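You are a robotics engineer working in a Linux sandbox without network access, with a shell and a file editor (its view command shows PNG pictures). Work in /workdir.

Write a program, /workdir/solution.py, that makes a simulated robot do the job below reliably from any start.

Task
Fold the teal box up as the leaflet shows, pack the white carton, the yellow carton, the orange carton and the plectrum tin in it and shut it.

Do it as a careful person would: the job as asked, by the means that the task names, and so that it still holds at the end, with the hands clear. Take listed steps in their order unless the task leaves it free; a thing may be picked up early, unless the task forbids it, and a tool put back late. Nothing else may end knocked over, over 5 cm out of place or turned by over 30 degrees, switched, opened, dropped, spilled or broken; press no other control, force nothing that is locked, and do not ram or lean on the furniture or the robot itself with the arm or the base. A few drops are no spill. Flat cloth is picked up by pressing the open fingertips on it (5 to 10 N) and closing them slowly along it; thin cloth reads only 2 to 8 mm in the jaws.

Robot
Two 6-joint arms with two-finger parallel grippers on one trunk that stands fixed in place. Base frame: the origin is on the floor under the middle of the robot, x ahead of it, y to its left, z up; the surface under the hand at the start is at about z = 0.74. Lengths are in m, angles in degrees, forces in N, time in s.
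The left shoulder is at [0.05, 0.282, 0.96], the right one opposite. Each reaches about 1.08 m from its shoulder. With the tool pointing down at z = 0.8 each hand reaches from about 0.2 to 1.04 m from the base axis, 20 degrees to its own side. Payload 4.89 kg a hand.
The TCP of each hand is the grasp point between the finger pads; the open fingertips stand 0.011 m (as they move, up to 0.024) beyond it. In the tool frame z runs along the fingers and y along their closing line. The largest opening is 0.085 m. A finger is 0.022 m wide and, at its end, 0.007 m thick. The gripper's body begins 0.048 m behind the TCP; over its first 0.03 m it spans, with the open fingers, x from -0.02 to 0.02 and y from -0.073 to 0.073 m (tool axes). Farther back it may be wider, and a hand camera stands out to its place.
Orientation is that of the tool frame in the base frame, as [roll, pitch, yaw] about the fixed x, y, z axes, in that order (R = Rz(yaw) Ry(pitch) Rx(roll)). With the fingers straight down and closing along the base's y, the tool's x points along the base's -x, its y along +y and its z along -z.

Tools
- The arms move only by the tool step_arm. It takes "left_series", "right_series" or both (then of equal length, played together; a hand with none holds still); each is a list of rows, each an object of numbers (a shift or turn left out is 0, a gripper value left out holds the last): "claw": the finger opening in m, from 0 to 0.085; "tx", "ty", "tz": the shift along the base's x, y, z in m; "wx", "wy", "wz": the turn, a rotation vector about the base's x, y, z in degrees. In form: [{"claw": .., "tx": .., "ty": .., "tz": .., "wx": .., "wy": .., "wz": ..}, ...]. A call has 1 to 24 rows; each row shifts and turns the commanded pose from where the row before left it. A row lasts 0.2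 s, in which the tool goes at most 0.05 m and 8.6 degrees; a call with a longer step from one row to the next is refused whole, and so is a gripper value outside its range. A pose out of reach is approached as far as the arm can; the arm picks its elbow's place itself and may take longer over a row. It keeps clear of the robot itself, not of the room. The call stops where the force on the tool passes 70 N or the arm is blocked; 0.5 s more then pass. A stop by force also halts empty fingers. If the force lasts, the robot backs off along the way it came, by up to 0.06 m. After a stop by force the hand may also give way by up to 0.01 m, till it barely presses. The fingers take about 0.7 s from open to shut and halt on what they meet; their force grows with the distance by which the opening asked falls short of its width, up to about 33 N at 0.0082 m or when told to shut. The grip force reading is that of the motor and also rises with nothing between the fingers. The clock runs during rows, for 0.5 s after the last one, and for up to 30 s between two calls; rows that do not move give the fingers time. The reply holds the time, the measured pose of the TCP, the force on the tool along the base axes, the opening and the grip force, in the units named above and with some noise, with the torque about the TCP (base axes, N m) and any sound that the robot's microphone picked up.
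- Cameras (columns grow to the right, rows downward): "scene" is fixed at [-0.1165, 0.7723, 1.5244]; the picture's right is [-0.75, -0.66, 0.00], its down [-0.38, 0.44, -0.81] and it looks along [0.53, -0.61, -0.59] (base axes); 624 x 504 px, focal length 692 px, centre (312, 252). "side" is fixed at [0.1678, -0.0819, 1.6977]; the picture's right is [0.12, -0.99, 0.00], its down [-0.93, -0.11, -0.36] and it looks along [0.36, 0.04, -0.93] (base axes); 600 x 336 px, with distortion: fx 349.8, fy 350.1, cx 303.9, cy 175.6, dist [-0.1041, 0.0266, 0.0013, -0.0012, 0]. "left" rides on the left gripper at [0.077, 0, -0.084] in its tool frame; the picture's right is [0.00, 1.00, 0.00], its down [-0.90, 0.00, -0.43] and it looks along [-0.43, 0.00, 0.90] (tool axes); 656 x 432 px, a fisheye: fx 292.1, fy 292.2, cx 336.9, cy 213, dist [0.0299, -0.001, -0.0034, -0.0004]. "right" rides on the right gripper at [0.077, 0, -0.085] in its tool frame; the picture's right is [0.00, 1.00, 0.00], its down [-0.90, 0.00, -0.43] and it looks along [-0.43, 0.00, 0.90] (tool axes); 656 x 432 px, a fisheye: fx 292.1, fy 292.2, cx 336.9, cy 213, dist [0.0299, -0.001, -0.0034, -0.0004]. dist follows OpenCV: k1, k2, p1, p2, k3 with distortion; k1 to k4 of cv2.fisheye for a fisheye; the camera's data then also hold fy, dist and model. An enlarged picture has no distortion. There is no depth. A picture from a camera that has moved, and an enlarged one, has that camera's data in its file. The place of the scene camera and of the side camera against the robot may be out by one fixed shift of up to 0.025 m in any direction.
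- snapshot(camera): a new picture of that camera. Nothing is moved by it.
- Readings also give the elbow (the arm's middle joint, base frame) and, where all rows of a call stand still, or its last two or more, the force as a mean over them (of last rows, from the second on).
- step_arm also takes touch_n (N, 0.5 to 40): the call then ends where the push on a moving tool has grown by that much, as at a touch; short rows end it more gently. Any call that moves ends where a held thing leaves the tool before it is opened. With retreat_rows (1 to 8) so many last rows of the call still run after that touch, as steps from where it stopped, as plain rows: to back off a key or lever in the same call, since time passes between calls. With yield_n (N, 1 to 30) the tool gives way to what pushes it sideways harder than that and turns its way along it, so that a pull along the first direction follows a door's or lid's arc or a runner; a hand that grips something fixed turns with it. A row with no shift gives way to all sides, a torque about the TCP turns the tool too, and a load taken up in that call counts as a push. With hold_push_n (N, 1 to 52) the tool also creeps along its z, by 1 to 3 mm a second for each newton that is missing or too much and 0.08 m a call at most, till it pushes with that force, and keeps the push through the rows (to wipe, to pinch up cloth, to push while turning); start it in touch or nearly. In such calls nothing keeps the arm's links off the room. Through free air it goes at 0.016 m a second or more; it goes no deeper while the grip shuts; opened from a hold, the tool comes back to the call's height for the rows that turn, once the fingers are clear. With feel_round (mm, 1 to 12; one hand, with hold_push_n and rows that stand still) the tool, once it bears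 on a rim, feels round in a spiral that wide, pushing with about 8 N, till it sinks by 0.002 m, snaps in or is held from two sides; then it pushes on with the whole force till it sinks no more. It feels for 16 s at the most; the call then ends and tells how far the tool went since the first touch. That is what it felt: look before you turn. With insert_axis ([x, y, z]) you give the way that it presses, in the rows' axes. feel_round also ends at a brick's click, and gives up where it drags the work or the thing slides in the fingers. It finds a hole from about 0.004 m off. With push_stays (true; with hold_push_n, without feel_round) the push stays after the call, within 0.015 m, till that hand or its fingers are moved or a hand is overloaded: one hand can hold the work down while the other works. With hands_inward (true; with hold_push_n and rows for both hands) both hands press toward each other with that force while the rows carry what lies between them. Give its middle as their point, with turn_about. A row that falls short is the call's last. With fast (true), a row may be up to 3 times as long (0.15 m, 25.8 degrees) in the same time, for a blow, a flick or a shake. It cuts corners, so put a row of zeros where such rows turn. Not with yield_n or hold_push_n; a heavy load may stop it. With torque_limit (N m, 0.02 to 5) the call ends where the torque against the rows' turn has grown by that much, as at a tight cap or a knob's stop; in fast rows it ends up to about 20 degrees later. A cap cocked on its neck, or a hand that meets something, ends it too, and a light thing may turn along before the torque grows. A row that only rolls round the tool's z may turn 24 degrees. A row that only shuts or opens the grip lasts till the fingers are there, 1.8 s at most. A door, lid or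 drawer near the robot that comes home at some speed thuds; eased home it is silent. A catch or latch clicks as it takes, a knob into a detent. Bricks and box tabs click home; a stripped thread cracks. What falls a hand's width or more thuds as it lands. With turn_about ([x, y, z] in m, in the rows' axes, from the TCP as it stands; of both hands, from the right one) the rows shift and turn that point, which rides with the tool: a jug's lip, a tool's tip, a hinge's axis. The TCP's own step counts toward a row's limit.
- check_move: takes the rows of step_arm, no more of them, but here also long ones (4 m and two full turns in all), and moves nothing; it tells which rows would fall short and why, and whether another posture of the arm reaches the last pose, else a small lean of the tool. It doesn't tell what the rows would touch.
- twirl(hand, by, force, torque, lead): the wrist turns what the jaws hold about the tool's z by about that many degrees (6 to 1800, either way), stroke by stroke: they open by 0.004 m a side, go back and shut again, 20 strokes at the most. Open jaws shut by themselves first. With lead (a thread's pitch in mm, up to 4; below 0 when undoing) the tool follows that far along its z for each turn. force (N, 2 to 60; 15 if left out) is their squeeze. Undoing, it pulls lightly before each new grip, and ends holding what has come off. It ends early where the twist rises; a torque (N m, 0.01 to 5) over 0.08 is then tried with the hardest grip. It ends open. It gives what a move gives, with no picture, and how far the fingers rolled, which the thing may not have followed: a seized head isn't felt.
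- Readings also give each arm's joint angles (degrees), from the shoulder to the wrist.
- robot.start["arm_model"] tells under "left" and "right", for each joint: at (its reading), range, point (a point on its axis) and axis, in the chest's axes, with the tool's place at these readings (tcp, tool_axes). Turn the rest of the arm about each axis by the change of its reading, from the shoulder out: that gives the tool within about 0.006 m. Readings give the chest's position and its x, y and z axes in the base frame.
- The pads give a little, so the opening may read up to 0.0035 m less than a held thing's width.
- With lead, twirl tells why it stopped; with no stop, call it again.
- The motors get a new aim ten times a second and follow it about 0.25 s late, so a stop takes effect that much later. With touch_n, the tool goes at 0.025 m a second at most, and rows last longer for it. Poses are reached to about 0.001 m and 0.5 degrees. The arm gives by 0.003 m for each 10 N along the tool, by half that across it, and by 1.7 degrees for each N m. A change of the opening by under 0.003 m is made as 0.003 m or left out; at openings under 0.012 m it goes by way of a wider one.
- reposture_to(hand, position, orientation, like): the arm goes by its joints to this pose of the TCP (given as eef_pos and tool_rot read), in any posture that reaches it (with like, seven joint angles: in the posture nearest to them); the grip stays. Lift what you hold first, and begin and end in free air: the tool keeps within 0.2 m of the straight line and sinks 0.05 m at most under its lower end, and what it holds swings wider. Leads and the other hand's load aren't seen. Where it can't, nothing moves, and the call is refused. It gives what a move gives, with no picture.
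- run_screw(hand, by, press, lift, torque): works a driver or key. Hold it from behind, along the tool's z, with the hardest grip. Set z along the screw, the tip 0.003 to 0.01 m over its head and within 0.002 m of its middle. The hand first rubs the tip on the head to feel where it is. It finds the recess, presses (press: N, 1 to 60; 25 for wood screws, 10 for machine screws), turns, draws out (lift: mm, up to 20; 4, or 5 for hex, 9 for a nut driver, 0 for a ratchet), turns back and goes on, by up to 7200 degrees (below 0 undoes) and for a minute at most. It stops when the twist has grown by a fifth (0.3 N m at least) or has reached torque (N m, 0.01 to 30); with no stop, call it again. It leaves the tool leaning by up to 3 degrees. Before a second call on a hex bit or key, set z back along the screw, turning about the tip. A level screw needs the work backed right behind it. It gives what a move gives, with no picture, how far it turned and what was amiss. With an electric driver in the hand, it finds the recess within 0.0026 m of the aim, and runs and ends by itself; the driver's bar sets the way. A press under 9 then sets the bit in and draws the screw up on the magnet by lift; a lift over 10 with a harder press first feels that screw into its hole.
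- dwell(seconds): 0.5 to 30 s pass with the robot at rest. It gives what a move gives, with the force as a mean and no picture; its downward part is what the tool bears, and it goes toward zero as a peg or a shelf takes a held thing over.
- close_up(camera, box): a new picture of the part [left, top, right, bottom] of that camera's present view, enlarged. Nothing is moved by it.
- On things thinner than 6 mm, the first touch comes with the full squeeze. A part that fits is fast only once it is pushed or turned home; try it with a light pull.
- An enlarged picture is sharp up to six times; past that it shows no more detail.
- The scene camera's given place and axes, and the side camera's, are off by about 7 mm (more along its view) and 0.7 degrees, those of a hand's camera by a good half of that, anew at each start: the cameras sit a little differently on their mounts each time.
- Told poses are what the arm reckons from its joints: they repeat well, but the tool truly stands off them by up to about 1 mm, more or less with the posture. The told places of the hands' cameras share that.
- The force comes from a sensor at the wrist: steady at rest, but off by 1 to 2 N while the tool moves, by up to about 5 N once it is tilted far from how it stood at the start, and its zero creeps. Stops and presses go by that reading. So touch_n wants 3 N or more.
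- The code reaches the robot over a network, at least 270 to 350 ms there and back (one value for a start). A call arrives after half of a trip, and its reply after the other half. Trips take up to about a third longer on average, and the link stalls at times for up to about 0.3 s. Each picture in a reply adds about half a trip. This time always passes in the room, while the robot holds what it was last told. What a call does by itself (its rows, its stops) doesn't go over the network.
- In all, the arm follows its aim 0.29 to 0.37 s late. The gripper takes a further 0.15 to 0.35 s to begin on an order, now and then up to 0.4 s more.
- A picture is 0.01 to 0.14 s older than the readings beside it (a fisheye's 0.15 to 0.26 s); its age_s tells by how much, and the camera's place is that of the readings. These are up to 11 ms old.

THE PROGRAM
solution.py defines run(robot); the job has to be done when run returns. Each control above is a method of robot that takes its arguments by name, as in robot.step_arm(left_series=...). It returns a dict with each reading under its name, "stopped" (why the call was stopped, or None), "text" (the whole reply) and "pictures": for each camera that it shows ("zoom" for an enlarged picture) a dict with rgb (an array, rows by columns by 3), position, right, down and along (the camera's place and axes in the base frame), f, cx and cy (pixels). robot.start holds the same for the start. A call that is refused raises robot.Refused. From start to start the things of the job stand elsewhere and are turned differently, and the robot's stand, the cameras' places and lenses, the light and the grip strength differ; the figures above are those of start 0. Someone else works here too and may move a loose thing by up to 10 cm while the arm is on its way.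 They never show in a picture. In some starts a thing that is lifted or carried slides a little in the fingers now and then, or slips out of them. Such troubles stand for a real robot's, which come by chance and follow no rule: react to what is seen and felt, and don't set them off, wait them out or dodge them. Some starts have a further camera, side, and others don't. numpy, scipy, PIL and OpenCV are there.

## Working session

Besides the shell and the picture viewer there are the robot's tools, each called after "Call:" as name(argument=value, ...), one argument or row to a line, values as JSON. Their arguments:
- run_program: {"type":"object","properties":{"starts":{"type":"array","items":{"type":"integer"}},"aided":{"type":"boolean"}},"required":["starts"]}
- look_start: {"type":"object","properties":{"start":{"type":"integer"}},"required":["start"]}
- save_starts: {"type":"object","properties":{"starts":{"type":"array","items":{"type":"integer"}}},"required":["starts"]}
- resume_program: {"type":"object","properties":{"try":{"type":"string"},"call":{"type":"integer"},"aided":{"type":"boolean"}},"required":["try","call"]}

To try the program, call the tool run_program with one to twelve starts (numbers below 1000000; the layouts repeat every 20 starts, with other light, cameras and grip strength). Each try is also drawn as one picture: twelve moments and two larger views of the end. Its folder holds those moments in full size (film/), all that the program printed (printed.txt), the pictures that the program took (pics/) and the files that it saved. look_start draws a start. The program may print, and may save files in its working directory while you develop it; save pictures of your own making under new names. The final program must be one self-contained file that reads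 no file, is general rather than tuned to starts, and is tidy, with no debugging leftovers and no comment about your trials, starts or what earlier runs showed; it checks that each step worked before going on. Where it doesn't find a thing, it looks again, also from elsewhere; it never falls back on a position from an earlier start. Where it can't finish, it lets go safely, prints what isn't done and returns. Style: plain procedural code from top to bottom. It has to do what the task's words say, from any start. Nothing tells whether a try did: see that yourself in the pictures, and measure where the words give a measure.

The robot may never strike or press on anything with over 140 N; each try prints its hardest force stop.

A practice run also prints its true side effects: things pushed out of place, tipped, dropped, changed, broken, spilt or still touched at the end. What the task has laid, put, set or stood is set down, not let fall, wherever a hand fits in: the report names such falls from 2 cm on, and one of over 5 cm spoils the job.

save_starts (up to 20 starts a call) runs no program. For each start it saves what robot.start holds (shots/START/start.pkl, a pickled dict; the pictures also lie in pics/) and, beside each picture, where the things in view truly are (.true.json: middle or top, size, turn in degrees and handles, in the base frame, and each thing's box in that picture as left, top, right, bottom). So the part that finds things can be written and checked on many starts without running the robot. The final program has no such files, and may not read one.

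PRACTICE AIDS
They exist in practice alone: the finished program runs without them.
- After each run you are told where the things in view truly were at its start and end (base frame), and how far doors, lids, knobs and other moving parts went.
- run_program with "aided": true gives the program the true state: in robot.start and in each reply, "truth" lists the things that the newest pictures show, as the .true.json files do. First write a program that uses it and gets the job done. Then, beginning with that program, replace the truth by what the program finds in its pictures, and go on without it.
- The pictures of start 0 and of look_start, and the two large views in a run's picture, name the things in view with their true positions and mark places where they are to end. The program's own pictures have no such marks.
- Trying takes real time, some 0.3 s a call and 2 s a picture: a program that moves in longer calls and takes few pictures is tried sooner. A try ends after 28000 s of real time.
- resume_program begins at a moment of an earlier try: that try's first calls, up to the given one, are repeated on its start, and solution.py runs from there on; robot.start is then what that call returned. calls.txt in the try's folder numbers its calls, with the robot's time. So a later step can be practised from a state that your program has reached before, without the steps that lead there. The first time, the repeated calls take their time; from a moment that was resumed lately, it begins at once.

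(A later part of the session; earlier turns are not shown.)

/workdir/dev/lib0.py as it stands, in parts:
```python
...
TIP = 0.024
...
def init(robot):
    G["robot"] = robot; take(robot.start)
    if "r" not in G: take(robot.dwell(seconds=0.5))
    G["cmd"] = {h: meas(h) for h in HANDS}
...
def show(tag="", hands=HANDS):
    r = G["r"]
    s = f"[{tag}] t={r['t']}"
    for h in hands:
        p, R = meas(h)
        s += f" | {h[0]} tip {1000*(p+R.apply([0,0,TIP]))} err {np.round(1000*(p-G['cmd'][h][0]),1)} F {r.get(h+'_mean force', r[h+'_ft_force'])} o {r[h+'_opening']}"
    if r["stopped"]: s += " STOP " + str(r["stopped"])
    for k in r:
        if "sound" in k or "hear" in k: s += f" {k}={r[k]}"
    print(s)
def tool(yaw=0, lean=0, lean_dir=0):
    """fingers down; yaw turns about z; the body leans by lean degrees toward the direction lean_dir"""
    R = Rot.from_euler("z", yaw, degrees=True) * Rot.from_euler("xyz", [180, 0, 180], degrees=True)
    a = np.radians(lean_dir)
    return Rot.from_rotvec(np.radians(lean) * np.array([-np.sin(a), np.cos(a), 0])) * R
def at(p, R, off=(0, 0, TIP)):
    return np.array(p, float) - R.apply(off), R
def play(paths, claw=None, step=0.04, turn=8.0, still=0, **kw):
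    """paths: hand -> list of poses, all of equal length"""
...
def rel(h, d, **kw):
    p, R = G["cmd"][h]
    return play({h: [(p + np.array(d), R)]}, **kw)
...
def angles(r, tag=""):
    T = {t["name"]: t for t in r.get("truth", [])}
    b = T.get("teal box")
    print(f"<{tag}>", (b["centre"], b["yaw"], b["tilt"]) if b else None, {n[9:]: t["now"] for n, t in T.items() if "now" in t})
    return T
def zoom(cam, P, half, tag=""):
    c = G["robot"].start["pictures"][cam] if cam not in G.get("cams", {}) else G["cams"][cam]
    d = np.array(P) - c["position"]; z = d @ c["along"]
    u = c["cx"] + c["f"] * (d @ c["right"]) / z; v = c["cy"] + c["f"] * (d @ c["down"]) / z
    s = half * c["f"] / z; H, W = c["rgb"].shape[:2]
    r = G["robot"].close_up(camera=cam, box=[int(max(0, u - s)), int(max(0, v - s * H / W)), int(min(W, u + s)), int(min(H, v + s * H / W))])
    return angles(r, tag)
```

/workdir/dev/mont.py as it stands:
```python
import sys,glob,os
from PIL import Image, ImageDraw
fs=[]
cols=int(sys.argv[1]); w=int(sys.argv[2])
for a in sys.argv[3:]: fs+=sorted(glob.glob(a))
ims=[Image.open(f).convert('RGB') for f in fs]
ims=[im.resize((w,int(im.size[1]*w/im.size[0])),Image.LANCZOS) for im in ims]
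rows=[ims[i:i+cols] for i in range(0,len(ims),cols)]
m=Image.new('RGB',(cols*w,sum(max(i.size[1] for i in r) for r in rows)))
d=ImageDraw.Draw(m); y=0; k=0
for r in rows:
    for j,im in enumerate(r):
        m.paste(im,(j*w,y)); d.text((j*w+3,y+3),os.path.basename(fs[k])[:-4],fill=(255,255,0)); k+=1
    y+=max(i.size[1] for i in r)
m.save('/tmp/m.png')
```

Call:
run_program(
  starts=[14],
  aided=true,
)

```text
start 14: the program ran to its end; ended at 34 s after 19 calls; force stops 0; side effects: po box is still touched; picture: runs/007_start14/film.png
truly, at the start (base frame, m): teal box middle [0.545, 0.079, 0.741], turned -90.0 degrees; white carton middle [0.551, 0.324, 0.75], turned 2.0 degrees; teal box inside top [0.546, 0.079, 0.743], turned -90.0 degrees; yellow carton middle [0.644, 0.361, 0.75], turned -96.0 degrees; orange carton middle [0.617, -0.242, 0.75], turned 21.0 degrees; plectrum tin middle [0.573, -0.141, 0.748], turned -16.0 degrees; teal box left side middle [0.545, 0.194, 0.741], turned to 0.0 degrees (shut 90.0, open 0.0); teal box left back ear middle [0.626, 0.193, 0.741], turned to 0.0 degrees (shut 90.0, open 0.0); teal box left front ear middle [0.461, 0.194, 0.741], turned to -0.0 degrees (shut 90.0, open 0.0); teal box left lid wing middle [0.706, 0.182, 0.741], turned to 0.0 degrees (shut 90.0, open 0.0); teal box right back ear middle [0.625, -0.035, 0.741], turned to 0.0 degrees (shut 90.0, open 0.0); teal box right lid wing middle [0.705, -0.025, 0.741], turned to 0.0 degrees (shut 90.0, open 0.0); teal box right side middle [0.544, -0.035, 0.741], turned to 0.0 degrees (shut 90.0, open 0.0); teal box back wall middle [0.626, 0.079, 0.741], turned to -0.0 degrees (shut 90.0, open 0.0); teal box front wall middle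 [0.463, 0.08, 0.741], turned to -0.0 degrees (shut 90.0, open 0.0); teal box right front ear middle [0.46, -0.034, 0.741], turned to -0.0 degrees (shut 90.0, open 0.0)
truly, at the end (base frame, m): teal box middle [0.545, 0.079, 0.741], turned -90.0 degrees; white carton middle [0.551, 0.324, 0.75], turned 2.0 degrees; teal box inside top [0.547, 0.079, 0.743], turned -90.0 degrees; yellow carton middle [0.644, 0.361, 0.75], turned -96.0 degrees; orange carton middle [0.617, -0.242, 0.75], turned 21.0 degrees; plectrum tin middle [0.573, -0.141, 0.748], turned -16.0 degrees; teal box right side middle [0.545, -0.036, 0.742], turned to 0.8 degrees (shut 90.0, open 0.0); teal box front wall middle [0.464, 0.079, 0.742], turned to -0.0 degrees (shut 90.0, open 0.0); teal box back wall middle [0.627, 0.078, 0.741], turned to 0.0 degrees (shut 90.0, open 0.0); teal box left side middle [0.546, 0.193, 0.741], turned to 0.0 degrees (shut 90.0, open 0.0); teal box right back ear middle [0.626, -0.036, 0.742], turned to 0.0 degrees (shut 90.0, open 0.0); teal box right front ear middle [0.46, -0.035, 0.742], turned to 0.0 degrees (shut 90.0, open 0.0); teal box wall top middle [0.438, 0.079, 0.742], turned to -0.0 degrees (shut 90.0, open 0.0); teal box left back ear middle [0.627, 0.192, 0.741], turned to 0.0 degrees (shut 90.0, open 0.0); teal box left front ear middle [0.462, 0.193, 0.742], turned to -0.0 degrees (shut 90.0, open 0.0); teal box inner wall middle [0.412, 0.08, 0.742], turned to -0.0 degrees (shut 90.0, open 0.0)
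truly, parts that move: teal box left side turns from 90 (shut) to 0 (open) degrees: 0 at the start, 0 to 0 on the way, 0 at the end; teal box left back ear turns from 90 (shut) to 0 (open) degrees: 0 at the start, 0 to 0 on the way, 0 at the end; teal box left front ear turns from 90 (shut) to 0 (open) degrees: -0 at the start, -0 to -0 on the way, -0 at the end; teal box left lid wing turns from 90 (shut) to 0 (open) degrees: 0 at the start, 0 to 0 on the way, 0 at the end; teal box right back ear turns from 90 (shut) to 0 (open) degrees: 0 at the start, 0 to 0 on the way, 0 at the end; teal box right lid wing turns from 90 (shut) to 0 (open) degrees: 0 at the start, 0 to 0 on the way, 0 at the end; teal box right side turns from 90 (shut) to 0 (open) degrees: 0 at the start, 0 to 0.8 on the way, 0.8 at the end; teal box back wall turns from 90 (shut) to 0 (open) degrees: -0 at the start, -0 to -0 on the way, 0 at the end
543.5001 -65.9419 747.7   ] err [ 0.   0.2 -0.3] F [0.07, -0.36, -0.28] o 0.0
<a> ([0.545, 0.079, 0.741], -90.0, 0) {'right side': 0.8, 'front wall': 0.0, 'back wall': 0.0, 'right back ear': 0.0, 'left side': 0.0, 'right front ear': 0.0, 'wall top': -0.0, 'left back ear': 0.0, 'left front ear': 0.0, 'inner wall': -0.0}
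[a(15, 20)] t=21.1 | l tip [545.2475  98.6099 745.5856] err [ 0.8 -0.7 -0.6] F [-3.82, 3.95, 17.92] o 0.0 | r tip [543.6001 -64.4419 755.1   ] err [ 0.1 -0.2 -0.2] F [0.07, 0.17, -0.3] o 0.0
<a> ([0.545, 0.079, 0.741], -90.0, 0) {'right side': 0.8, 'front wall': 0.0, 'back wall': 0.0, 'left side': 0.0, 'right back ear': 0.0, 'right front ear': 0.0, 'wall top': -0.0, 'left back ear': 0.0, 'left front ear': 0.0, 'inner wall': -0.0}
[a(25, 30)] t=23.9 | l tip [545.3475  98.6099 745.5856] err [ 0.9 -0.7 -0.6] F [-3.61, 3.78, 17.87] o 0.0 | r tip [543.4001 -60.9419 762.4   ] err [-0.1  0.1  0.2] F [0.32, -0.04, -0.51] o 0.0
<a> ([0.545, 0.079, 0.741], -90.0, 0) {'right side': 0.8, 'front wall': 0.0, 'back wall': 0.0, 'left side': 0.0, 'right back ear': 0.0, 'right front ear': 0.0, 'wall top': -0.0, 'left back ear': 0.0, 'left front ear': 0.0, 'inner wall': -0.0}
[a(35, 40, 45)] t=27.1 | l tip [545.3893  98.4693 745.5962] err [ 0.9 -0.8 -0.6] F [-3.62, 3.46, 20.05] o 0.0 | r tip [543.6001 -54.2419 771.7   ] err [ 0.1 -0.1  0.5] F [0.44, -0.21, 0.07] o 0.0
<a> ([0.545, 0.079, 0.741], -90.0, 0) {'right side': 0.8, 'front wall': 0.0, 'back wall': 0.0, 'left side': 0.0, 'right back ear': 0.0, 'right front ear': 0.0, 'wall top': -0.0, 'left back ear': 0.0, 'left front ear': 0.0, 'inner wall': -0.0}
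[a(50, 55, 60)] t=30.5 | l tip [545.4893  98.4693 745.5962] err [ 1.  -0.8 -0.6] F [-3.41, 3.28, 19.94] o 0.0 | r tip [543.6001 -45.3419 778.1   ] err [ 0.1 -0.2  0. ] F [0.01, -0.36, -0.14] o 0.0
<a> ([0.545, 0.079, 0.741], -90.0, 0) {'right side': 0.8, 'front wall': -0.0, 'back wall': 0.0, 'left side': 0.0, 'right back ear': 0.0, 'right front ear': 0.0, 'wall top': -0.0, 'left back ear': 0.0, 'left front ear': 0.0, 'inner wall': -0.0}
[back] t=33.3 | l tip [545.3893  98.1693 745.5962] err [ 0.9 -1.1 -0.6] F [-3.31, 3.2, 19.94] o 0.0 | r tip [543.5001 -54.6419 778.    ] err [ 0.   0.5 -0.1] F [0.4, 0.24, 0.15] o 0.0
<a> ([0.545, 0.079, 0.741], -90.0, 0) {'right side': 0.8, 'front wall': -0.0, 'back wall': 0.0, 'left side': 0.0, 'right back ear': 0.0, 'right front ear': 0.0, 'wall top': -0.0, 'left back ear': 0.0, 'left front ear': -0.0, 'inner wall': -0.0}
```

```bash
cd /workdir; d=$(ls -d runs/* | tail -1); cut -c1-230 $d/printed.txt; python3 dev/mont.py 3 500 "$d/pics/0*zoom.png"
```

```text
[above] t=3.7 | l tip [544.3054  99.0885 760.0179] err [-0.2  0.1  0. ] F [0.6, -0.01, -0.09] o 0.0 | r tip [544.1001 -74.9419 749.6   ] err [-0.5  0.1 -0.4] F [0.48, -0.08, 0.1] o 0.0
[left touch] t=6.1 | l tip [544.4055  99.229  746.2071] err [0. 0. 0.] F [0.8, 0.6, 0.7] o 0.0 | r tip [544.1001 -74.9419 749.7   ] err [-0.5  0.1 -0.3] F [0.4, -0.4, 0.5] o 0.0 STOP stopped in row 8 (left hand): the force on the 
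[press] t=7.9 | l tip [544.6162  98.9504 745.6751] err [ 0.2 -0.4 -0.5] F [-3.63, 4.78, 15.48] o 0.0 | r tip [543.8001 -74.9419 749.9   ] err [-0.8  0.1 -0.1] F [0.33, -0.29, 0.36] o 0.0
ht_gripper_force: 33.0
right_joint angles: [22.5, 32.7, 0.0, 107.7, 140.3, 90.1, -67.6]
right_elbow: [0.269, -0.3262, 1.318]
left joints allow a turn about the tool's z of: [100.0, -250.0]
chest position: [-0.0005, -0.0001, 0.96]
chest axes: [[1.0, 0.0, 0.0004], [0.0, 1.0, 0.0], [-0.0004, 0.0, 1.0]]
[right touch] t=10.4 | l tip [544.8162  98.8098 745.6857] err [ 0.4 -0.5 -0.5] F [-4.8, 4.5, 18.0] o 0.0 | r tip [543.5001 -75.2419 740.3   ] err [0. 0. 0.] F [0.3, -0.2, 0.7] o 0.0 STOP stopped in row 8 (right hand): the force on
[up] t=12.0 | l tip [544.9162  98.8098 745.5857] err [ 0.5 -0.5 -0.6] F [-4.62, 4.51, 18.23] o 0.0 | r tip [543.6001 -75.2419 740.5   ] err [ 0.1  0.  -0.1] F [0.42, -0.22, 0.65] o 0.0
[edge] t=14.9 | l tip [545.0056  98.71   745.5857] err [ 0.6 -0.6 -0.6] F [-4.5, 4.1, 18.0] o 0.0 | r tip [543.5001 -68.3838 740.4001] err [0. 0. 0.] F [0.5, -1.2, -0.6] o 0.0 STOP stopped in row 10 (right hand): the force on the 
<a> ([0.545, 0.079, 0.741], -90.0, 0) {'right side': 0.1, 'front wall': 0.0, 'back wall': 0.0, 'right back ear': 0.0, 'left side': 0.0, 'right front ear': 0.0, 'wall top': -0.0, 'left back ear': 0.0, 'left front ear': 0.0, 'inner 
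[a(0, 0, 3, 6, 10)] t=18.1 | l tip [545.2581  98.7098 745.5856] err [ 0.8 -0.6 -0.6] F [-3.97, 4.07, 17.98] o 0.0 | r tip [543.5001 -65.9419 747.7   ] err [ 0.   0.2 -0.3] F [0.07, -0.36, -0.28] o 0.0
<a> ([0.545, 0.079, 0.741], -90.0, 0) {'right side': 0.8, 'front wall': 0.0, 'back wall': 0.0, 'right back ear': 0.0, 'left side': 0.0, 'right front ear': 0.0, 'wall top': -0.0, 'left back ear': 0.0, 'left front ear': 0.0, 'inner 
[a(15, 20)] t=21.1 | l tip [545.2475  98.6099 745.5856] err [ 0.8 -0.7 -0.6] F [-3.82, 3.95, 17.92] o 0.0 | r tip [543.6001 -64.4419 755.1   ] err [ 0.1 -0.2 -0.2] F [0.07, 0.17, -0.3] o 0.0
<a> ([0.545, 0.079, 0.741], -90.0, 0) {'right side': 0.8, 'front wall': 0.0, 'back wall': 0.0, 'left side': 0.0, 'right back ear': 0.0, 'right front ear': 0.0, 'wall top': -0.0, 'left back ear': 0.0, 'left front ear': 0.0, 'inner 
[a(25, 30)] t=23.9 | l tip [545.3475  98.6099 745.5856] err [ 0.9 -0.7 -0.6] F [-3.61, 3.78, 17.87] o 0.0 | r tip [543.4001 -60.9419 762.4   ] err [-0.1  0.1  0.2] F [0.32, -0.04, -0.51] o 0.0
<a> ([0.545, 0.079, 0.741], -90.0, 0) {'right side': 0.8, 'front wall': 0.0, 'back wall': 0.0, 'left side': 0.0, 'right back ear': 0.0, 'right front ear': 0.0, 'wall top': -0.0, 'left back ear': 0.0, 'left front ear': 0.0, 'inner 
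[a(35, 40, 45)] t=27.1 | l tip [545.3893  98.4693 745.5962] err [ 0.9 -0.8 -0.6] F [-3.62, 3.46, 20.05] o 0.0 | r tip [543.6001 -54.2419 771.7   ] err [ 0.1 -0.1  0.5] F [0.44, -0.21, 0.07] o 0.0
<a> ([0.545, 0.079, 0.741], -90.0, 0) {'right side': 0.8, 'front wall': 0.0, 'back wall': 0.0, 'left side': 0.0, 'right back ear': 0.0, 'right front ear': 0.0, 'wall top': -0.0, 'left back ear': 0.0, 'left front ear': 0.0, 'inner 
[a(50, 55, 60)] t=30.5 | l tip [545.4893  98.4693 745.5962] err [ 1.  -0.8 -0.6] F [-3.41, 3.28, 19.94] o 0.0 | r tip [543.6001 -45.3419 778.1   ] err [ 0.1 -0.2  0. ] F [0.01, -0.36, -0.14] o 0.0
<a> ([0.545, 0.079, 0.741], -90.0, 0) {'right side': 0.8, 'front wall': -0.0, 'back wall': 0.0, 'left side': 0.0, 'right back ear': 0.0, 'right front ear': 0.0, 'wall top': -0.0, 'left back ear': 0.0, 'left front ear': 0.0, 'inner
[back] t=33.3 | l tip [545.3893  98.1693 745.5962] err [ 0.9 -1.1 -0.6] F [-3.31, 3.2, 19.94] o 0.0 | r tip [543.5001 -54.6419 778.    ] err [ 0.   0.5 -0.1] F [0.4, 0.24, 0.15] o 0.0
<a> ([0.545, 0.079, 0.741], -90.0, 0) {'right side': 0.8, 'front wall': -0.0, 'back wall': 0.0, 'left side': 0.0, 'right back ear': 0.0, 'right front ear': 0.0, 'wall top': -0.0, 'left back ear': 0.0, 'left front ear': -0.0, 'inne
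```

View /tmp/m.png

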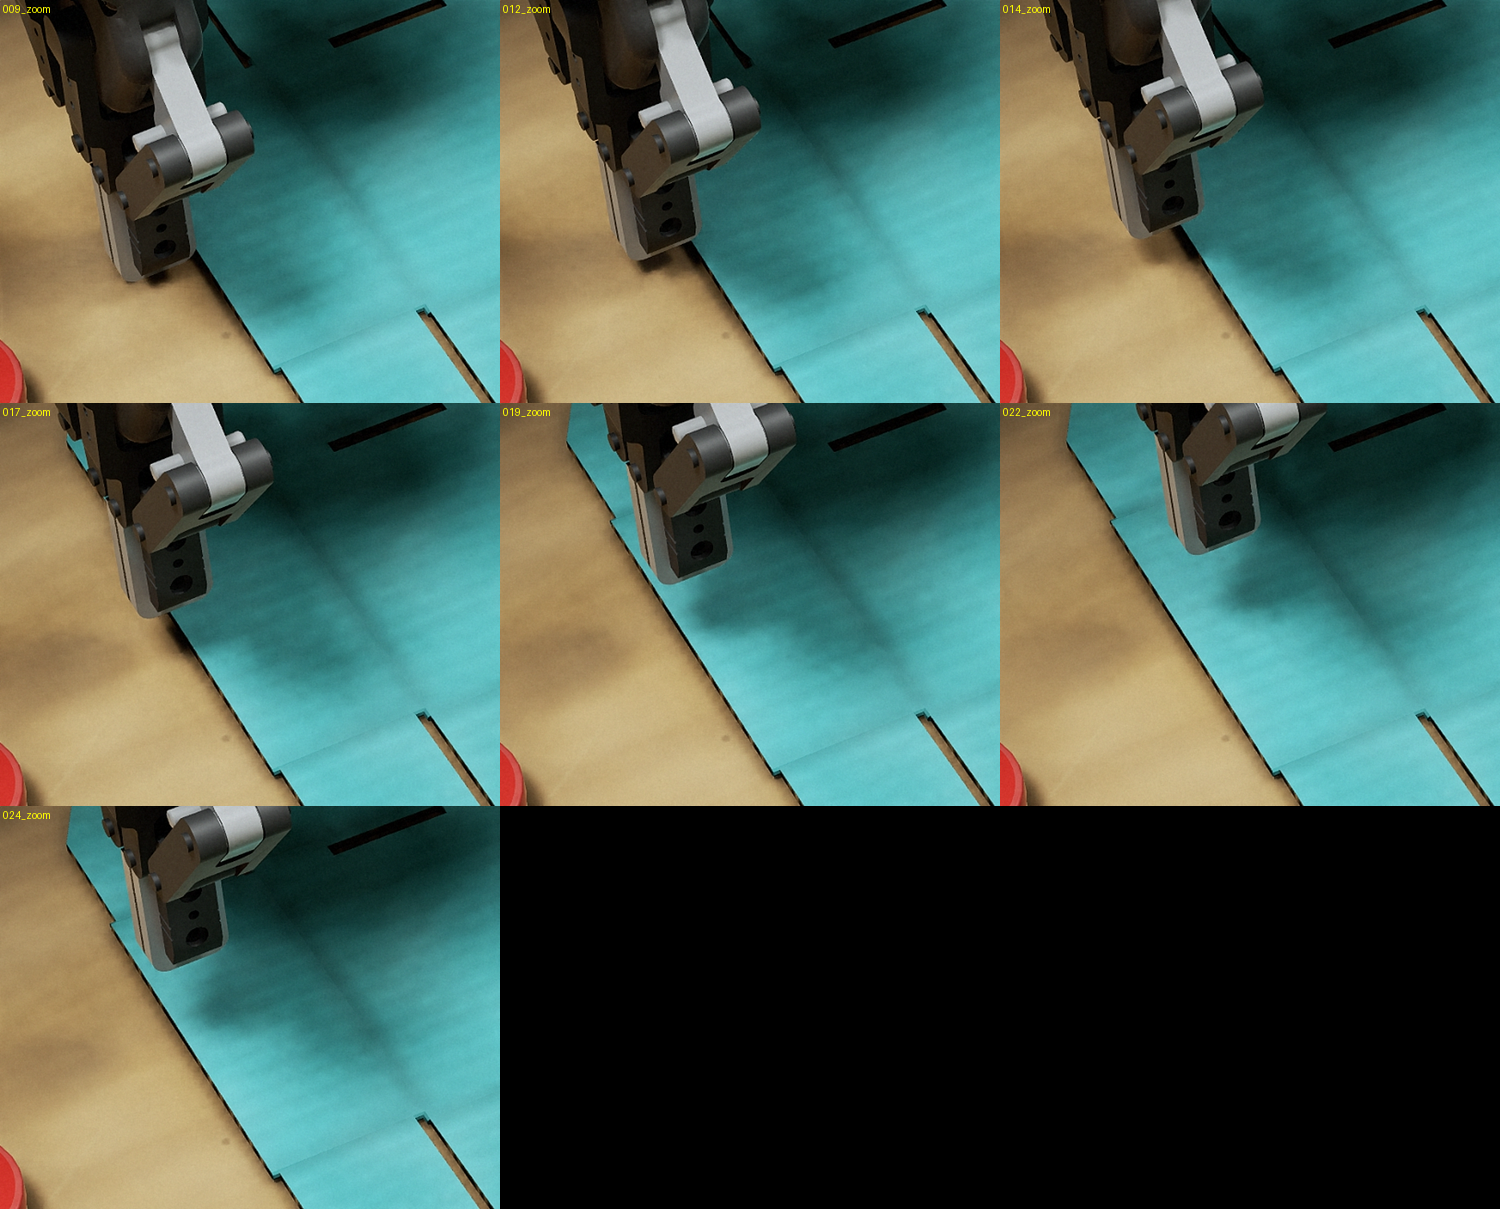

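```bash
cd /workdir; python3 - <<'EOF'
s=open('dev/lib0.py').read()
s=s.replace('''print(f"<{tag}>", (b["centre"], b["yaw"], b["tilt"]) if b else None, {n[9:]: t["now"] for n, t in T.items() if "now" in t})''','''print(f"<{tag}>", (b["centre"], b["yaw"], b["tilt"]) if b else None, {n[9:]: t["now"] for n, t in T.items() if abs(t.get("now", 0)) > 0.15})''')
s=s.replace('''s += f" | {h[0]} tip {1000*(p+R.apply([0,0,TIP]))} err''','''s += f" | {h[0]} tip {np.round(1000*(p+R.apply([0,0,TIP])),1)} err''')
s=s.replace('''" STOP " + str(r["stopped"])''','''" STOP " + str(r["stopped"])[:90]''')
open('dev/lib0.py','w').write(s)
EOF
cat > dev/e1.py <<'EOF'
def run(robot):
    init(robot)
    C = np.array([0.5446, 0.079, 0.74])
    RL = tool(-90, 15, 90); RR = tool(90, 0, 0)
    play({"left": [at(C + [0, 0.02, 0.02], RL)], "right": [at(C + [0, -0.154, 0.01], RR)]}, claw={"left": 0, "right": 0}, still=2); show("above")
    r = rel("left", [0, 0, -0.03], touch_n=5, step=0.003); show("left touch")
    rel("left", [0, 0, 0], still=3, hold_push_n=30, push_stays=True); show("press")
    for yaw, back in ((90, 0.154), (0, 0.155)):
        RR = tool(yaw, 0, 0)
        play({"right": [at(C + [0, -back, 0.03], RR), at(C + [0, -back, 0.008], RR)]}, still=2)
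        r = rel("right", [0, 0, -0.02], touch_n=3, step=0.002); show("right touch", ["right"])
        r = rel("right", [0, 0.02, 0], touch_n=3, step=0.001); show("edge", ["right"])
        rel("right", [0, 0.002, 0], still=2); show("push", ["right"])
        rel("right", [0, 0.0, 0], still=2); show("still", ["right"])
        for i in range(6):
            rel("right", [0, 0.0002, 0.0012], still=2); show("up", ["right"])
            zoom("scene", C + [0, -0.135, 0.005], 0.035, "a")
EOF
cat dev/lib0.py dev/e1.py > solution.py
```

```text
(no output)
```

Call:
run_program(
  starts=[14],
  aided=true,
)

```text
start 14: the program ran to its end; ended at 56 s after 37 calls; force stops 0; side effects: po box is still touched; picture: runs/008_start14/film.png
truly, at the start (base frame, m): teal box middle [0.545, 0.079, 0.741], turned -90.0 degrees; white carton middle [0.551, 0.324, 0.75], turned 2.0 degrees; teal box inside top [0.546, 0.079, 0.743], turned -90.0 degrees; yellow carton middle [0.644, 0.361, 0.75], turned -96.0 degrees; orange carton middle [0.617, -0.242, 0.75], turned 21.0 degrees; plectrum tin middle [0.573, -0.141, 0.748], turned -16.0 degrees; teal box left side middle [0.545, 0.194, 0.741], turned to 0.0 degrees (shut 90.0, open 0.0); teal box left back ear middle [0.626, 0.193, 0.741], turned to 0.0 degrees (shut 90.0, open 0.0); teal box left front ear middle [0.461, 0.194, 0.741], turned to -0.0 degrees (shut 90.0, open 0.0); teal box left lid wing middle [0.706, 0.182, 0.741], turned to 0.0 degrees (shut 90.0, open 0.0); teal box right back ear middle [0.625, -0.035, 0.741], turned to 0.0 degrees (shut 90.0, open 0.0); teal box right lid wing middle [0.705, -0.025, 0.741], turned to 0.0 degrees (shut 90.0, open 0.0); teal box right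 side middle [0.544, -0.035, 0.741], turned to 0.0 degrees (shut 90.0, open 0.0); teal box back wall middle [0.626, 0.079, 0.741], turned to -0.0 degrees (shut 90.0, open 0.0); teal box front wall middle [0.463, 0.08, 0.741], turned to -0.0 degrees (shut 90.0, open 0.0); teal box right front ear middle [0.46, -0.034, 0.741], turned to -0.0 degrees (shut 90.0, open 0.0)
truly, at the end (base frame, m): teal box middle [0.546, 0.077, 0.741], turned -91.0 degrees; white carton middle [0.551, 0.324, 0.75], turned 2.0 degrees; teal box inside top [0.548, 0.077, 0.743], turned -91.0 degrees; yellow carton middle [0.644, 0.361, 0.75], turned -96.0 degrees; orange carton middle [0.617, -0.242, 0.75], turned 21.0 degrees; plectrum tin middle [0.573, -0.141, 0.748], turned -16.0 degrees; teal box right side middle [0.545, -0.037, 0.741], turned to 0.0 degrees (shut 90.0, open 0.0); teal box front wall middle [0.465, 0.078, 0.741], turned to -0.0 degrees (shut 90.0, open 0.0); teal box back wall middle [0.628, 0.077, 0.741], turned to 0.0 degrees (shut 90.0, open 0.0); teal box left side middle [0.548, 0.192, 0.741], turned to 0.0 degrees (shut 90.0, open 0.0); teal box right back ear middle [0.626, -0.037, 0.741], turned to 0.0 degrees (shut 90.0, open 0.0); teal box right front ear middle [0.461, -0.036, 0.742], turned to -0.0 degrees (shut 90.0, open 0.0); teal box wall top middle [0.439, 0.079, 0.742], turned to -0.0 degrees (shut 90.0, open 0.0); teal box left back ear middle [0.629, 0.191, 0.741], turned to 0.0 degrees (shut 90.0, open 0.0); teal box left front ear middle [0.463, 0.192, 0.742], turned to -0.0 degrees (shut 90.0, open 0.0); teal box inner wall middle [0.413, 0.079, 0.742], turned to -0.0 degrees (shut 90.0, open 0.0)
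truly, parts that move: teal box left side turns from 90 (shut) to 0 (open) degrees: 0 at the start, 0 to 0 on the way, 0 at the end; teal box left back ear turns from 90 (shut) to 0 (open) degrees: 0 at the start, 0 to 0 on the way, 0 at the end; teal box left front ear turns from 90 (shut) to 0 (open) degrees: -0 at the start, -0 to -0 on the way, -0 at the end; teal box left lid wing turns from 90 (shut) to 0 (open) degrees: 0 at the start, 0 to 0 on the way, 0 at the end; teal box right back ear turns from 90 (shut) to 0 (open) degrees: 0 at the start, 0 to 0 on the way, 0 at the end; teal box right lid wing turns from 90 (shut) to 0 (open) degrees: 0 at the start, 0 to 0 on the way, 0 at the end; teal box right side turns from 90 (shut) to 0 (open) degrees: 0 at the start, 0 to 0 on the way, 0 at the end; teal box back wall turns from 90 (shut) to 0 (open) degrees: -0 at the start, -0 to -0 on the way, 0 at the end
nged by as much as was asked; the 
[edge] t=13.5 | r tip [543.4 -74.3 740.2] err [0. 0. 0.] F [0.3, -0.1, 0.0] o 0.0 STOP stopped in row 3 (right hand): the force on the tool changed by as much as was asked; the 
[push] t=15.1 | r tip [543.5 -72.4 740. ] err [ 0.1 -0.1 -0.2] F [-0.17, -0.41, 0.89] o 0.0
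[still] t=16.8 | r tip [543.5 -72.4 740. ] err [ 0.1 -0.1 -0.2] F [-0.11, -0.29, 0.81] o 0.0
[up] t=18.5 | r tip [543.  -72.2 741.6] err [-0.4 -0.1  0.2] F [-0.04, -0.06, -0.07] o 0.0
<a> ([0.545, 0.078, 0.741], -90.0, 0) {}
[up] t=20.7 | r tip [543.4 -72.2 741.9] err [ 0.  -0.3 -0.7] F [-0.03, -0.11, 0.0] o 0.0
<a> ([0.546, 0.078, 0.741], -90.0, 0) {}
[up] t=22.9 | r tip [543.7 -71.8 743.7] err [ 0.3 -0.1 -0.1] F [0.24, -0.09, -0.06] o 0.0
<a> ([0.546, 0.078, 0.741], -90.0, 0) {}
[up] t=25.2 | r tip [543.5 -71.7 744.2] err [ 0.1 -0.2 -0.8] F [0.3, 0.04, -0.05] o 0.0
<a> ([0.546, 0.078, 0.741], -90.0, 0) {}
[up] t=27.6 | r tip [543.9 -71.6 746. ] err [ 0.5 -0.3 -0.2] F [0.1, 0.08, 0.08] o 0.0
<a> ([0.546, 0.078, 0.741], -90.0, 0) {}
[up] t=30.0 | r tip [543.3 -71.6 747.3] err [-0.1 -0.5 -0.1] F [0.07, 0.07, 0.11] o 0.0
<a> ([0.546, 0.078, 0.741], -90.0, 0) {}
[right touch] t=36.9 | r tip [544.2 -76.3 740.2] err [0. 0. 0.] F [0.3, -0.1, 0.1] o 0.0 STOP stopped in row 7 (right hand): the force on the tool changed by as much as was asked; the 
[edge] t=38.3 | r tip [544.5 -75.9 740.3] err [0. 0. 0.] F [0.1, 0.1, 0.3] o 0.0 STOP stopped in row 3 (right hand): the force on the tool changed by as much as was asked; the 
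[push] t=40.8 | r tip [545.  -73.8 739.9] err [ 0.6  0.1 -0.4] F [0.04, -0.66, 1.59] o 0.0
[still] t=42.5 | r tip [545.  -73.7 739.9] err [ 0.6  0.2 -0.4] F [0.41, -1.05, 2.47] o 0.0
[up] t=44.1 | r tip [545.3 -73.3 740.3] err [ 0.9  0.4 -1.2] F [0.19, -0.02, 0.34] o 0.0
<a> ([0.546, 0.078, 0.741], -91.0, 0) {}
[up] t=46.5 | r tip [545.1 -73.1 741.8] err [ 0.6  0.4 -0.9] F [0.23, -0.29, 0.3] o 0.0
<a> ([0.546, 0.078, 0.741], -91.0, 0) {}
[up] t=48.7 | r tip [545.5 -73.7 743.1] err [ 1.  -0.4 -0.8] F [0.46, -0.06, -0.01] o 0.0
<a> ([0.546, 0.078, 0.741], -91.0, 0) {}
[up] t=50.9 | r tip [545.2 -73.2 743.9] err [ 0.7 -0.1 -1.2] F [0.43, 0.2, 0.07] o 0.0
<a> ([0.546, 0.078, 0.741], -91.0, 0) {}
[up] t=53.3 | r tip [545.4 -72.2 744.9] err [ 0.9  0.7 -1.4] F [0.35, 0.07, -0.07] o 0.0
<a> ([0.546, 0.078, 0.741], -91.0, 0) {}
[up] t=55.6 | r tip [545.7 -72.7 746.5] err [ 1.2 -0.  -1. ] F [0.22, 0.08, -0.07] o 0.0
<a> ([0.546, 0.077, 0.741], -91.0, 0) {}
```

```bash
cd /workdir; d=$(ls -d runs/* | tail -1); cut -c1-200 $d/printed.txt; python3 dev/mont.py 4 400 "$d/pics/0*zoom.png"
```

```text
[above] t=3.7 | l tip [544.3  99.1 760. ] err [-0.2  0.1  0. ] F [0.6, -0.01, -0.09] o 0.0 | r tip [544.1 -74.9 749.6] err [-0.5  0.1 -0.4] F [0.48, -0.08, 0.1] o 0.0
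[left touch] t=6.1 | l tip [544.4  99.2 746.2] err [0. 0. 0.] F [0.8, 0.6, 0.7] o 0.0 | r tip [544.1 -74.9 749.7] err [-0.5  0.1 -0.3] F [0.4, -0.4, 0.5] o 0.0 STOP stopped in row 8 (left hand): the f
[press] t=7.9 | l tip [545.1  99.  745.7] err [ 0.6 -0.4 -0.5] F [-5.0, 6.06, 20.71] o 0.0 | r tip [543.7 -74.9 750. ] err [-0.9  0.1  0. ] F [0.33, -0.29, 0.37] o 0.0
[right touch] t=12.1 | r tip [542.9 -74.8 740.2] err [0. 0. 0.] F [0.3, -0.5, 0.9] o 0.0 STOP stopped in row 7 (right hand): the force on the tool changed by as much as was asked; the 
[edge] t=13.5 | r tip [543.4 -74.3 740.2] err [0. 0. 0.] F [0.3, -0.1, 0.0] o 0.0 STOP stopped in row 3 (right hand): the force on the tool changed by as much as was asked; the 
[push] t=15.1 | r tip [543.5 -72.4 740. ] err [ 0.1 -0.1 -0.2] F [-0.17, -0.41, 0.89] o 0.0
[still] t=16.8 | r tip [543.5 -72.4 740. ] err [ 0.1 -0.1 -0.2] F [-0.11, -0.29, 0.81] o 0.0
[up] t=18.5 | r tip [543.  -72.2 741.6] err [-0.4 -0.1  0.2] F [-0.04, -0.06, -0.07] o 0.0
<a> ([0.545, 0.078, 0.741], -90.0, 0) {}
[up] t=20.7 | r tip [543.4 -72.2 741.9] err [ 0.  -0.3 -0.7] F [-0.03, -0.11, 0.0] o 0.0
<a> ([0.546, 0.078, 0.741], -90.0, 0) {}
[up] t=22.9 | r tip [543.7 -71.8 743.7] err [ 0.3 -0.1 -0.1] F [0.24, -0.09, -0.06] o 0.0
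<a> ([0.546, 0.078, 0.741], -90.0, 0) {}
[up] t=25.2 | r tip [543.5 -71.7 744.2] err [ 0.1 -0.2 -0.8] F [0.3, 0.04, -0.05] o 0.0
<a> ([0.546, 0.078, 0.741], -90.0, 0) {}
[up] t=27.6 | r tip [543.9 -71.6 746. ] err [ 0.5 -0.3 -0.2] F [0.1, 0.08, 0.08] o 0.0
<a> ([0.546, 0.078, 0.741], -90.0, 0) {}
[up] t=30.0 | r tip [543.3 -71.6 747.3] err [-0.1 -0.5 -0.1] F [0.07, 0.07, 0.11] o 0.0
<a> ([0.546, 0.078, 0.741], -90.0, 0) {}
[right touch] t=36.9 | r tip [544.2 -76.3 740.2] err [0. 0. 0.] F [0.3, -0.1, 0.1] o 0.0 STOP stopped in row 7 (right hand): the force on the tool changed by as much as was asked; the 
[edge] t=38.3 | r tip [544.5 -75.9 740.3] err [0. 0. 0.] F [0.1, 0.1, 0.3] o 0.0 STOP stopped in row 3 (right hand): the force on the tool changed by as much as was asked; the 
[push] t=40.8 | r tip [545.  -73.8 739.9] err [ 0.6  0.1 -0.4] F [0.04, -0.66, 1.59] o 0.0
[still] t=42.5 | r tip [545.  -73.7 739.9] err [ 0.6  0.2 -0.4] F [0.41, -1.05, 2.47] o 0.0
[up] t=44.1 | r tip [545.3 -73.3 740.3] err [ 0.9  0.4 -1.2] F [0.19, -0.02, 0.34] o 0.0
<a> ([0.546, 0.078, 0.741], -91.0, 0) {}
[up] t=46.5 | r tip [545.1 -73.1 741.8] err [ 0.6  0.4 -0.9] F [0.23, -0.29, 0.3] o 0.0
<a> ([0.546, 0.078, 0.741], -91.0, 0) {}
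[up] t=48.7 | r tip [545.5 -73.7 743.1] err [ 1.  -0.4 -0.8] F [0.46, -0.06, -0.01] o 0.0
<a> ([0.546, 0.078, 0.741], -91.0, 0) {}
[up] t=50.9 | r tip [545.2 -73.2 743.9] err [ 0.7 -0.1 -1.2] F [0.43, 0.2, 0.07] o 0.0
<a> ([0.546, 0.078, 0.741], -91.0, 0) {}
[up] t=53.3 | r tip [545.4 -72.2 744.9] err [ 0.9  0.7 -1.4] F [0.35, 0.07, -0.07] o 0.0
<a> ([0.546, 0.078, 0.741], -91.0, 0) {}
[up] t=55.6 | r tip [545.7 -72.7 746.5] err [ 1.2 -0.  -1. ] F [0.22, 0.08, -0.07] o 0.0
<a> ([0.546, 0.077, 0.741], -91.0, 0) {}
```

View /tmp/m.png

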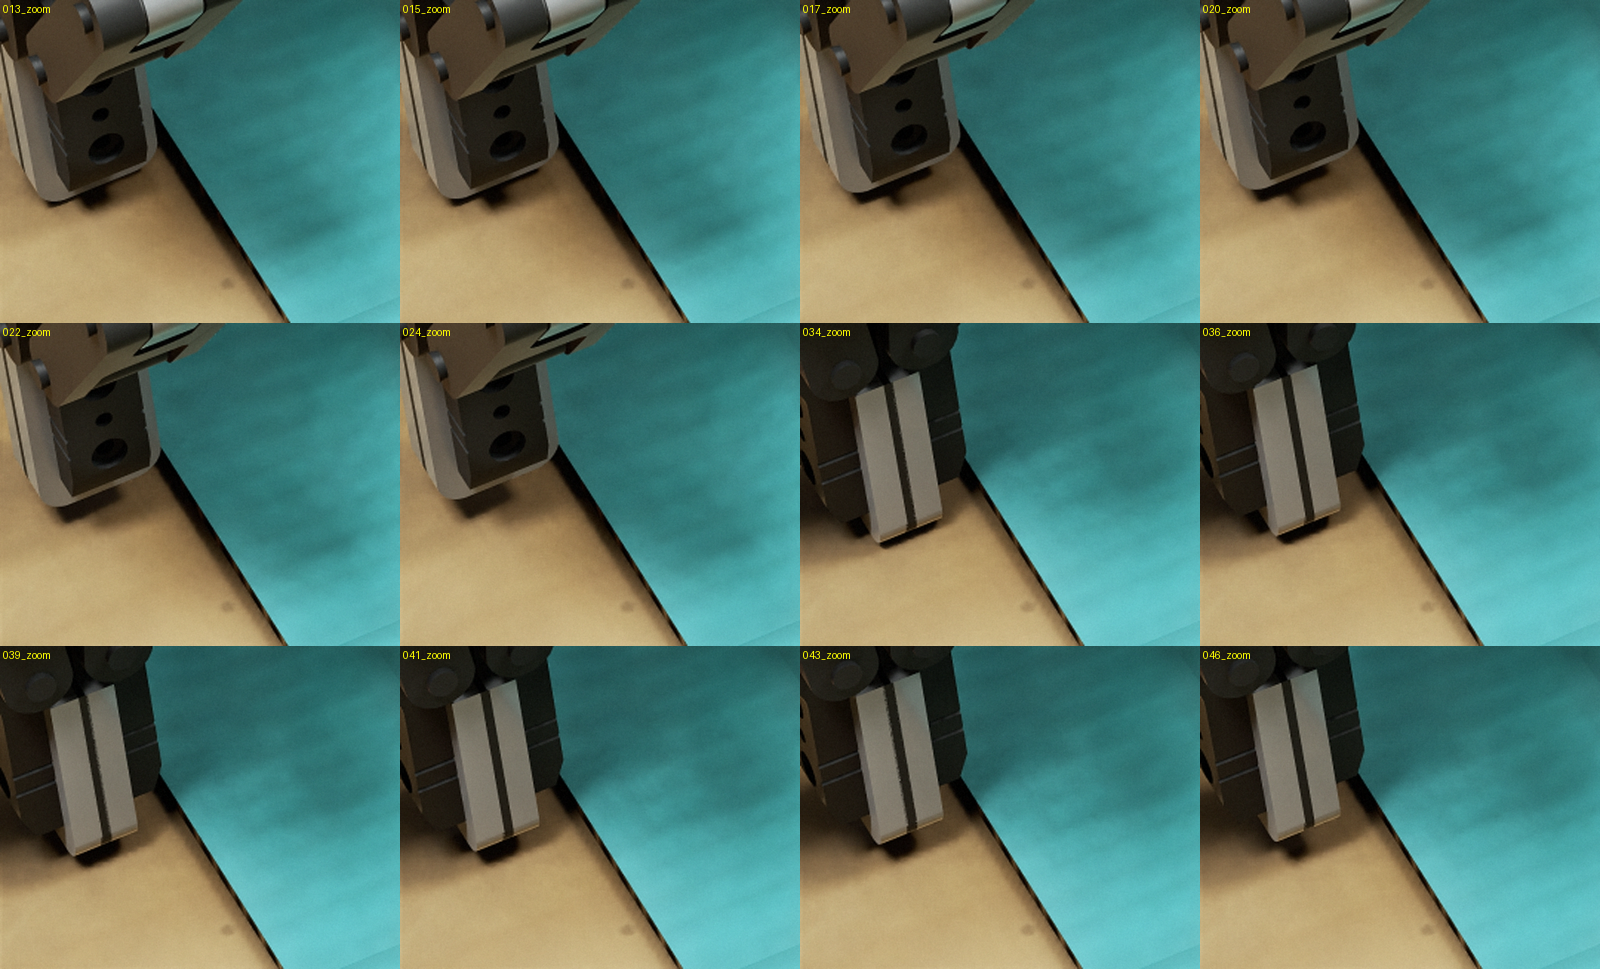

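```bash
cd /workdir; cat > dev/e1.py <<'EOF'
def run(robot):
    init(robot)
    C = np.array([0.5446, 0.079, 0.74])
    RL = tool(-90, 15, 90); RR = tool(90, 0, 0)
    play({"left": [at(C + [0, 0.02, 0.02], RL)], "right": [at(C + [0, -0.154, 0.01], RR)]}, claw={"left": 0, "right": 0}, still=2); show("above")
    r = rel("left", [0, 0, -0.03], touch_n=5, step=0.003); show("left touch")
    try:
        rel("left", [0, 0, 0], still=5, hold_push_n=30, push_stays=True, insert_axis=[0, 0, -1]); show("press")
    except robot.Refused as e:
        print(e)
        rel("left", [0, 0, 0], still=5, hold_push_n=30, push_stays=True); show("press")
    for yaw, back in ((90, 0.1475), (0, 0.1435)):
        RR = tool(yaw, 0, 0)
        play({"right": [at(C + [0, -back-0.008, 0.03], RR), at(C + [0, -back-0.008, 0.008], RR)]}, still=2)
        play({"right": [at(C + [0, -back-0.006, 0.0003], RR), at(C + [0, -back+0.003, 0.0003], RR)]}, step=0.002, still=3); show("push")
        rel("right", [0, 0.0, 0], still=2); show("still", ["right"])
        for i in range(4):
            rel("right", [0, 0.001, 0.002], still=2); show("up", ["right"])
            zoom("scene", C + [0, -0.135, 0.005], 0.035, "a")
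EOF
cat dev/lib0.py dev/e1.py > solution.py
```

```text
(no output)
```

Call:
run_program(
  starts=[14],
  aided=true,
)

```text
start 14: the program ran to its end; ended at 43 s after 25 calls; force stops 0; side effects: po box is still touched; picture: runs/009_start14/film.png
truly, at the start (base frame, m): teal box middle [0.545, 0.079, 0.741], turned -90.0 degrees; white carton middle [0.551, 0.324, 0.75], turned 2.0 degrees; teal box inside top [0.546, 0.079, 0.743], turned -90.0 degrees; yellow carton middle [0.644, 0.361, 0.75], turned -96.0 degrees; orange carton middle [0.617, -0.242, 0.75], turned 21.0 degrees; plectrum tin middle [0.573, -0.141, 0.748], turned -16.0 degrees; teal box left side middle [0.545, 0.194, 0.741], turned to 0.0 degrees (shut 90.0, open 0.0); teal box left back ear middle [0.626, 0.193, 0.741], turned to 0.0 degrees (shut 90.0, open 0.0); teal box left front ear middle [0.461, 0.194, 0.741], turned to -0.0 degrees (shut 90.0, open 0.0); teal box left lid wing middle [0.706, 0.182, 0.741], turned to 0.0 degrees (shut 90.0, open 0.0); teal box right back ear middle [0.625, -0.035, 0.741], turned to 0.0 degrees (shut 90.0, open 0.0); teal box right lid wing middle [0.705, -0.025, 0.741], turned to 0.0 degrees (shut 90.0, open 0.0); teal box right side middle [0.544, -0.035, 0.741], turned to 0.0 degrees (shut 90.0, open 0.0); teal box back wall middle [0.626, 0.079, 0.741], turned to -0.0 degrees (shut 90.0, open 0.0); teal box front wall middle [0.463, 0.08, 0.741], turned to -0.0 degrees (shut 90.0, open 0.0); teal box right front ear middle [0.46, -0.034, 0.741], turned to -0.0 degrees (shut 90.0, open 0.0)
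truly, at the end (base frame, m): teal box middle [0.546, 0.08, 0.741], turned -90.0 degrees; white carton middle [0.551, 0.324, 0.75], turned 2.0 degrees; teal box inside top [0.547, 0.08, 0.743], turned -90.0 degrees; yellow carton middle [0.644, 0.361, 0.75], turned -96.0 degrees; orange carton middle [0.617, -0.242, 0.75], turned 21.0 degrees; plectrum tin middle [0.573, -0.141, 0.748], turned -16.0 degrees; teal box right side middle [0.545, -0.034, 0.741], turned to 0.0 degrees (shut 90.0, open 0.0); teal box front wall middle [0.464, 0.081, 0.741], turned to -0.0 degrees (shut 90.0, open 0.0); teal box back wall middle [0.627, 0.08, 0.741], turned to 0.0 degrees (shut 90.0, open 0.0); teal box right back ear middle [0.626, -0.034, 0.742], turned to 0.0 degrees (shut 90.0, open 0.0); teal box left side middle [0.546, 0.194, 0.741], turned to 0.0 degrees (shut 90.0, open 0.0); teal box right front ear middle [0.461, -0.033, 0.742], turned to 0.0 degrees (shut 90.0, open 0.0); teal box wall top middle [0.438, 0.081, 0.742], turned to -0.0 degrees (shut 90.0, open 0.0); teal box left back ear middle [0.628, 0.193, 0.741], turned to 0.0 degrees (shut 90.0, open 0.0); teal box left front ear middle [0.462, 0.195, 0.742], turned to -0.0 degrees (shut 90.0, open 0.0); teal box inner wall middle [0.412, 0.081, 0.742], turned to -0.0 degrees (shut 90.0, open 0.0)
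truly, parts that move: teal box left side turns from 90 (shut) to 0 (open) degrees: 0 at the start, 0 to 0 on the way, 0 at the end; teal box left back ear turns from 90 (shut) to 0 (open) degrees: 0 at the start, 0 to 0 on the way, 0 at the end; teal box left front ear turns from 90 (shut) to 0 (open) degrees: -0 at the start, -0 to -0 on the way, -0 at the end; teal box left lid wing turns from 90 (shut) to 0 (open) degrees: 0 at the start, 0 to 0 on the way, 0 at the end; teal box right back ear turns from 90 (shut) to 0 (open) degrees: 0 at the start, 0 to 0 on the way, 0 at the end; teal box right lid wing turns from 90 (shut) to 0 (open) degrees: 0 at the start, 0 to 0 on the way, 0 at the end; teal box right side turns from 90 (shut) to 0 (open) degrees: 0 at the start, 0 to 9.3 on the way, 0 at the end; teal box back wall turns from 90 (shut) to 0 (open) degrees: -0 at the start, -0 to -0 on the way, 0 at the end
[above] t=3.7 | l tip [544.8  99.2 760.1] err [0.1 0.2 0.1] F [0.81, 0.28, -0.06] o 0.0 | r tip [543.9 -74.8 750.1] err [-0.7  0.2  0.1] F [0.47, -0.12, 0.11] o 0.0
[left touch] t=6.2 | l tip [544.8  99.2 746.2] err [0. 0. 0.] F [1.0, 0.5, 0.8] o 0.0 | r tip [543.9 -74.8 750.2] err [-0.7  0.2  0.2] F [0.3, -0.5, 0.5] o 0.0 STOP stopped in row 8 (left hand): the force on the tool changed by as much as was asked; the c
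[press] t=8.4 | l tip [544.9  99.5 745.7] err [ 0.1  0.3 -0.5] F [-4.82, 1.7, 23.66] o 0.0 | r tip [543.5 -74.9 750.6] err [-1.1  0.1  0.6] F [0.38, -0.4, 0.45] o 0.0
[push] t=13.8 | l tip [545.1  99.5 745.7] err [ 0.3  0.3 -0.5] F [-6.01, 2.04, 30.14] o 0.0 | r tip [543.4 -68.  741.1] err [-1.2 -2.3  0.8] F [-0.56, -6.82, 0.92] o 0.0
[still] t=15.5 | r tip [543.5 -67.9 741.1] err [-1.1 -2.2  0.8] F [-0.29, -6.79, 0.92] o 0.0
[up] t=17.2 | r tip [543.8 -67.7 742.3] err [-0.9 -2.9  0. ] F [0.93, -10.34, -0.14] o 0.0
<a> ([0.545, 0.08, 0.741], -90.0, 0) {'right side': 1.6}
[up] t=19.5 | r tip [543.6 -67.5 744.1] err [-1.  -3.7 -0.2] F [0.55, -12.36, -0.4] o 0.0
<a> ([0.545, 0.08, 0.741], -90.0, 0) {'right side': 3.8}
[up] t=21.8 | r tip [543.8 -66.9 746.5] err [-0.8 -4.1  0.2] F [0.17, -12.47, -0.78] o 0.0
<a> ([0.545, 0.08, 0.741], -90.0, 0) {'right side': 6.7}
[up] t=24.1 | r tip [544.  -66.1 748.3] err [-0.7 -4.3  0. ] F [1.47, -14.01, -0.75] o 0.0
<a> ([0.545, 0.08, 0.741], -90.0, 0) {'right side': 9.3}
[push] t=32.3 | l tip [545.7 100.3 745.6] err [ 0.8  1.  -0.6] F [-4.08, 3.91, 29.77] o 0.0 | r tip [543.8 -61.5 741.6] err [-1.   0.1  1.3] F [1.13, -1.65, 2.48] o 0.0
[still] t=34.0 | r tip [543.8 -61.5 741.6] err [-1.   0.1  1.3] F [1.42, -1.8, 2.83] o 0.0
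[up] t=35.7 | r tip [543.7 -60.5 743.1] err [-1.  -0.   0.8] F [0.16, -0.78, 0.35] o 0.0
<a> ([0.545, 0.08, 0.741], -90.0, 0) {}
[up] t=38.0 | r tip [543.5 -59.3 744.8] err [-1.2  0.2  0.5] F [0.3, -0.35, -0.08] o 0.0
<a> ([0.546, 0.08, 0.741], -90.0, 0) {}
[up] t=40.1 | r tip [543.6 -57.8 747.2] err [-1.1  0.7  0.9] F [0.19, -0.31, -0.07] o 0.0
<a> ([0.546, 0.08, 0.741], -90.0, 0) {}
[up] t=42.4 | r tip [543.6 -57.3 748.8] err [-1.1  0.2  0.5] F [-0.03, -0.16, -0.11] o 0.0
<a> ([0.546, 0.08, 0.741], -90.0, 0) {}
```

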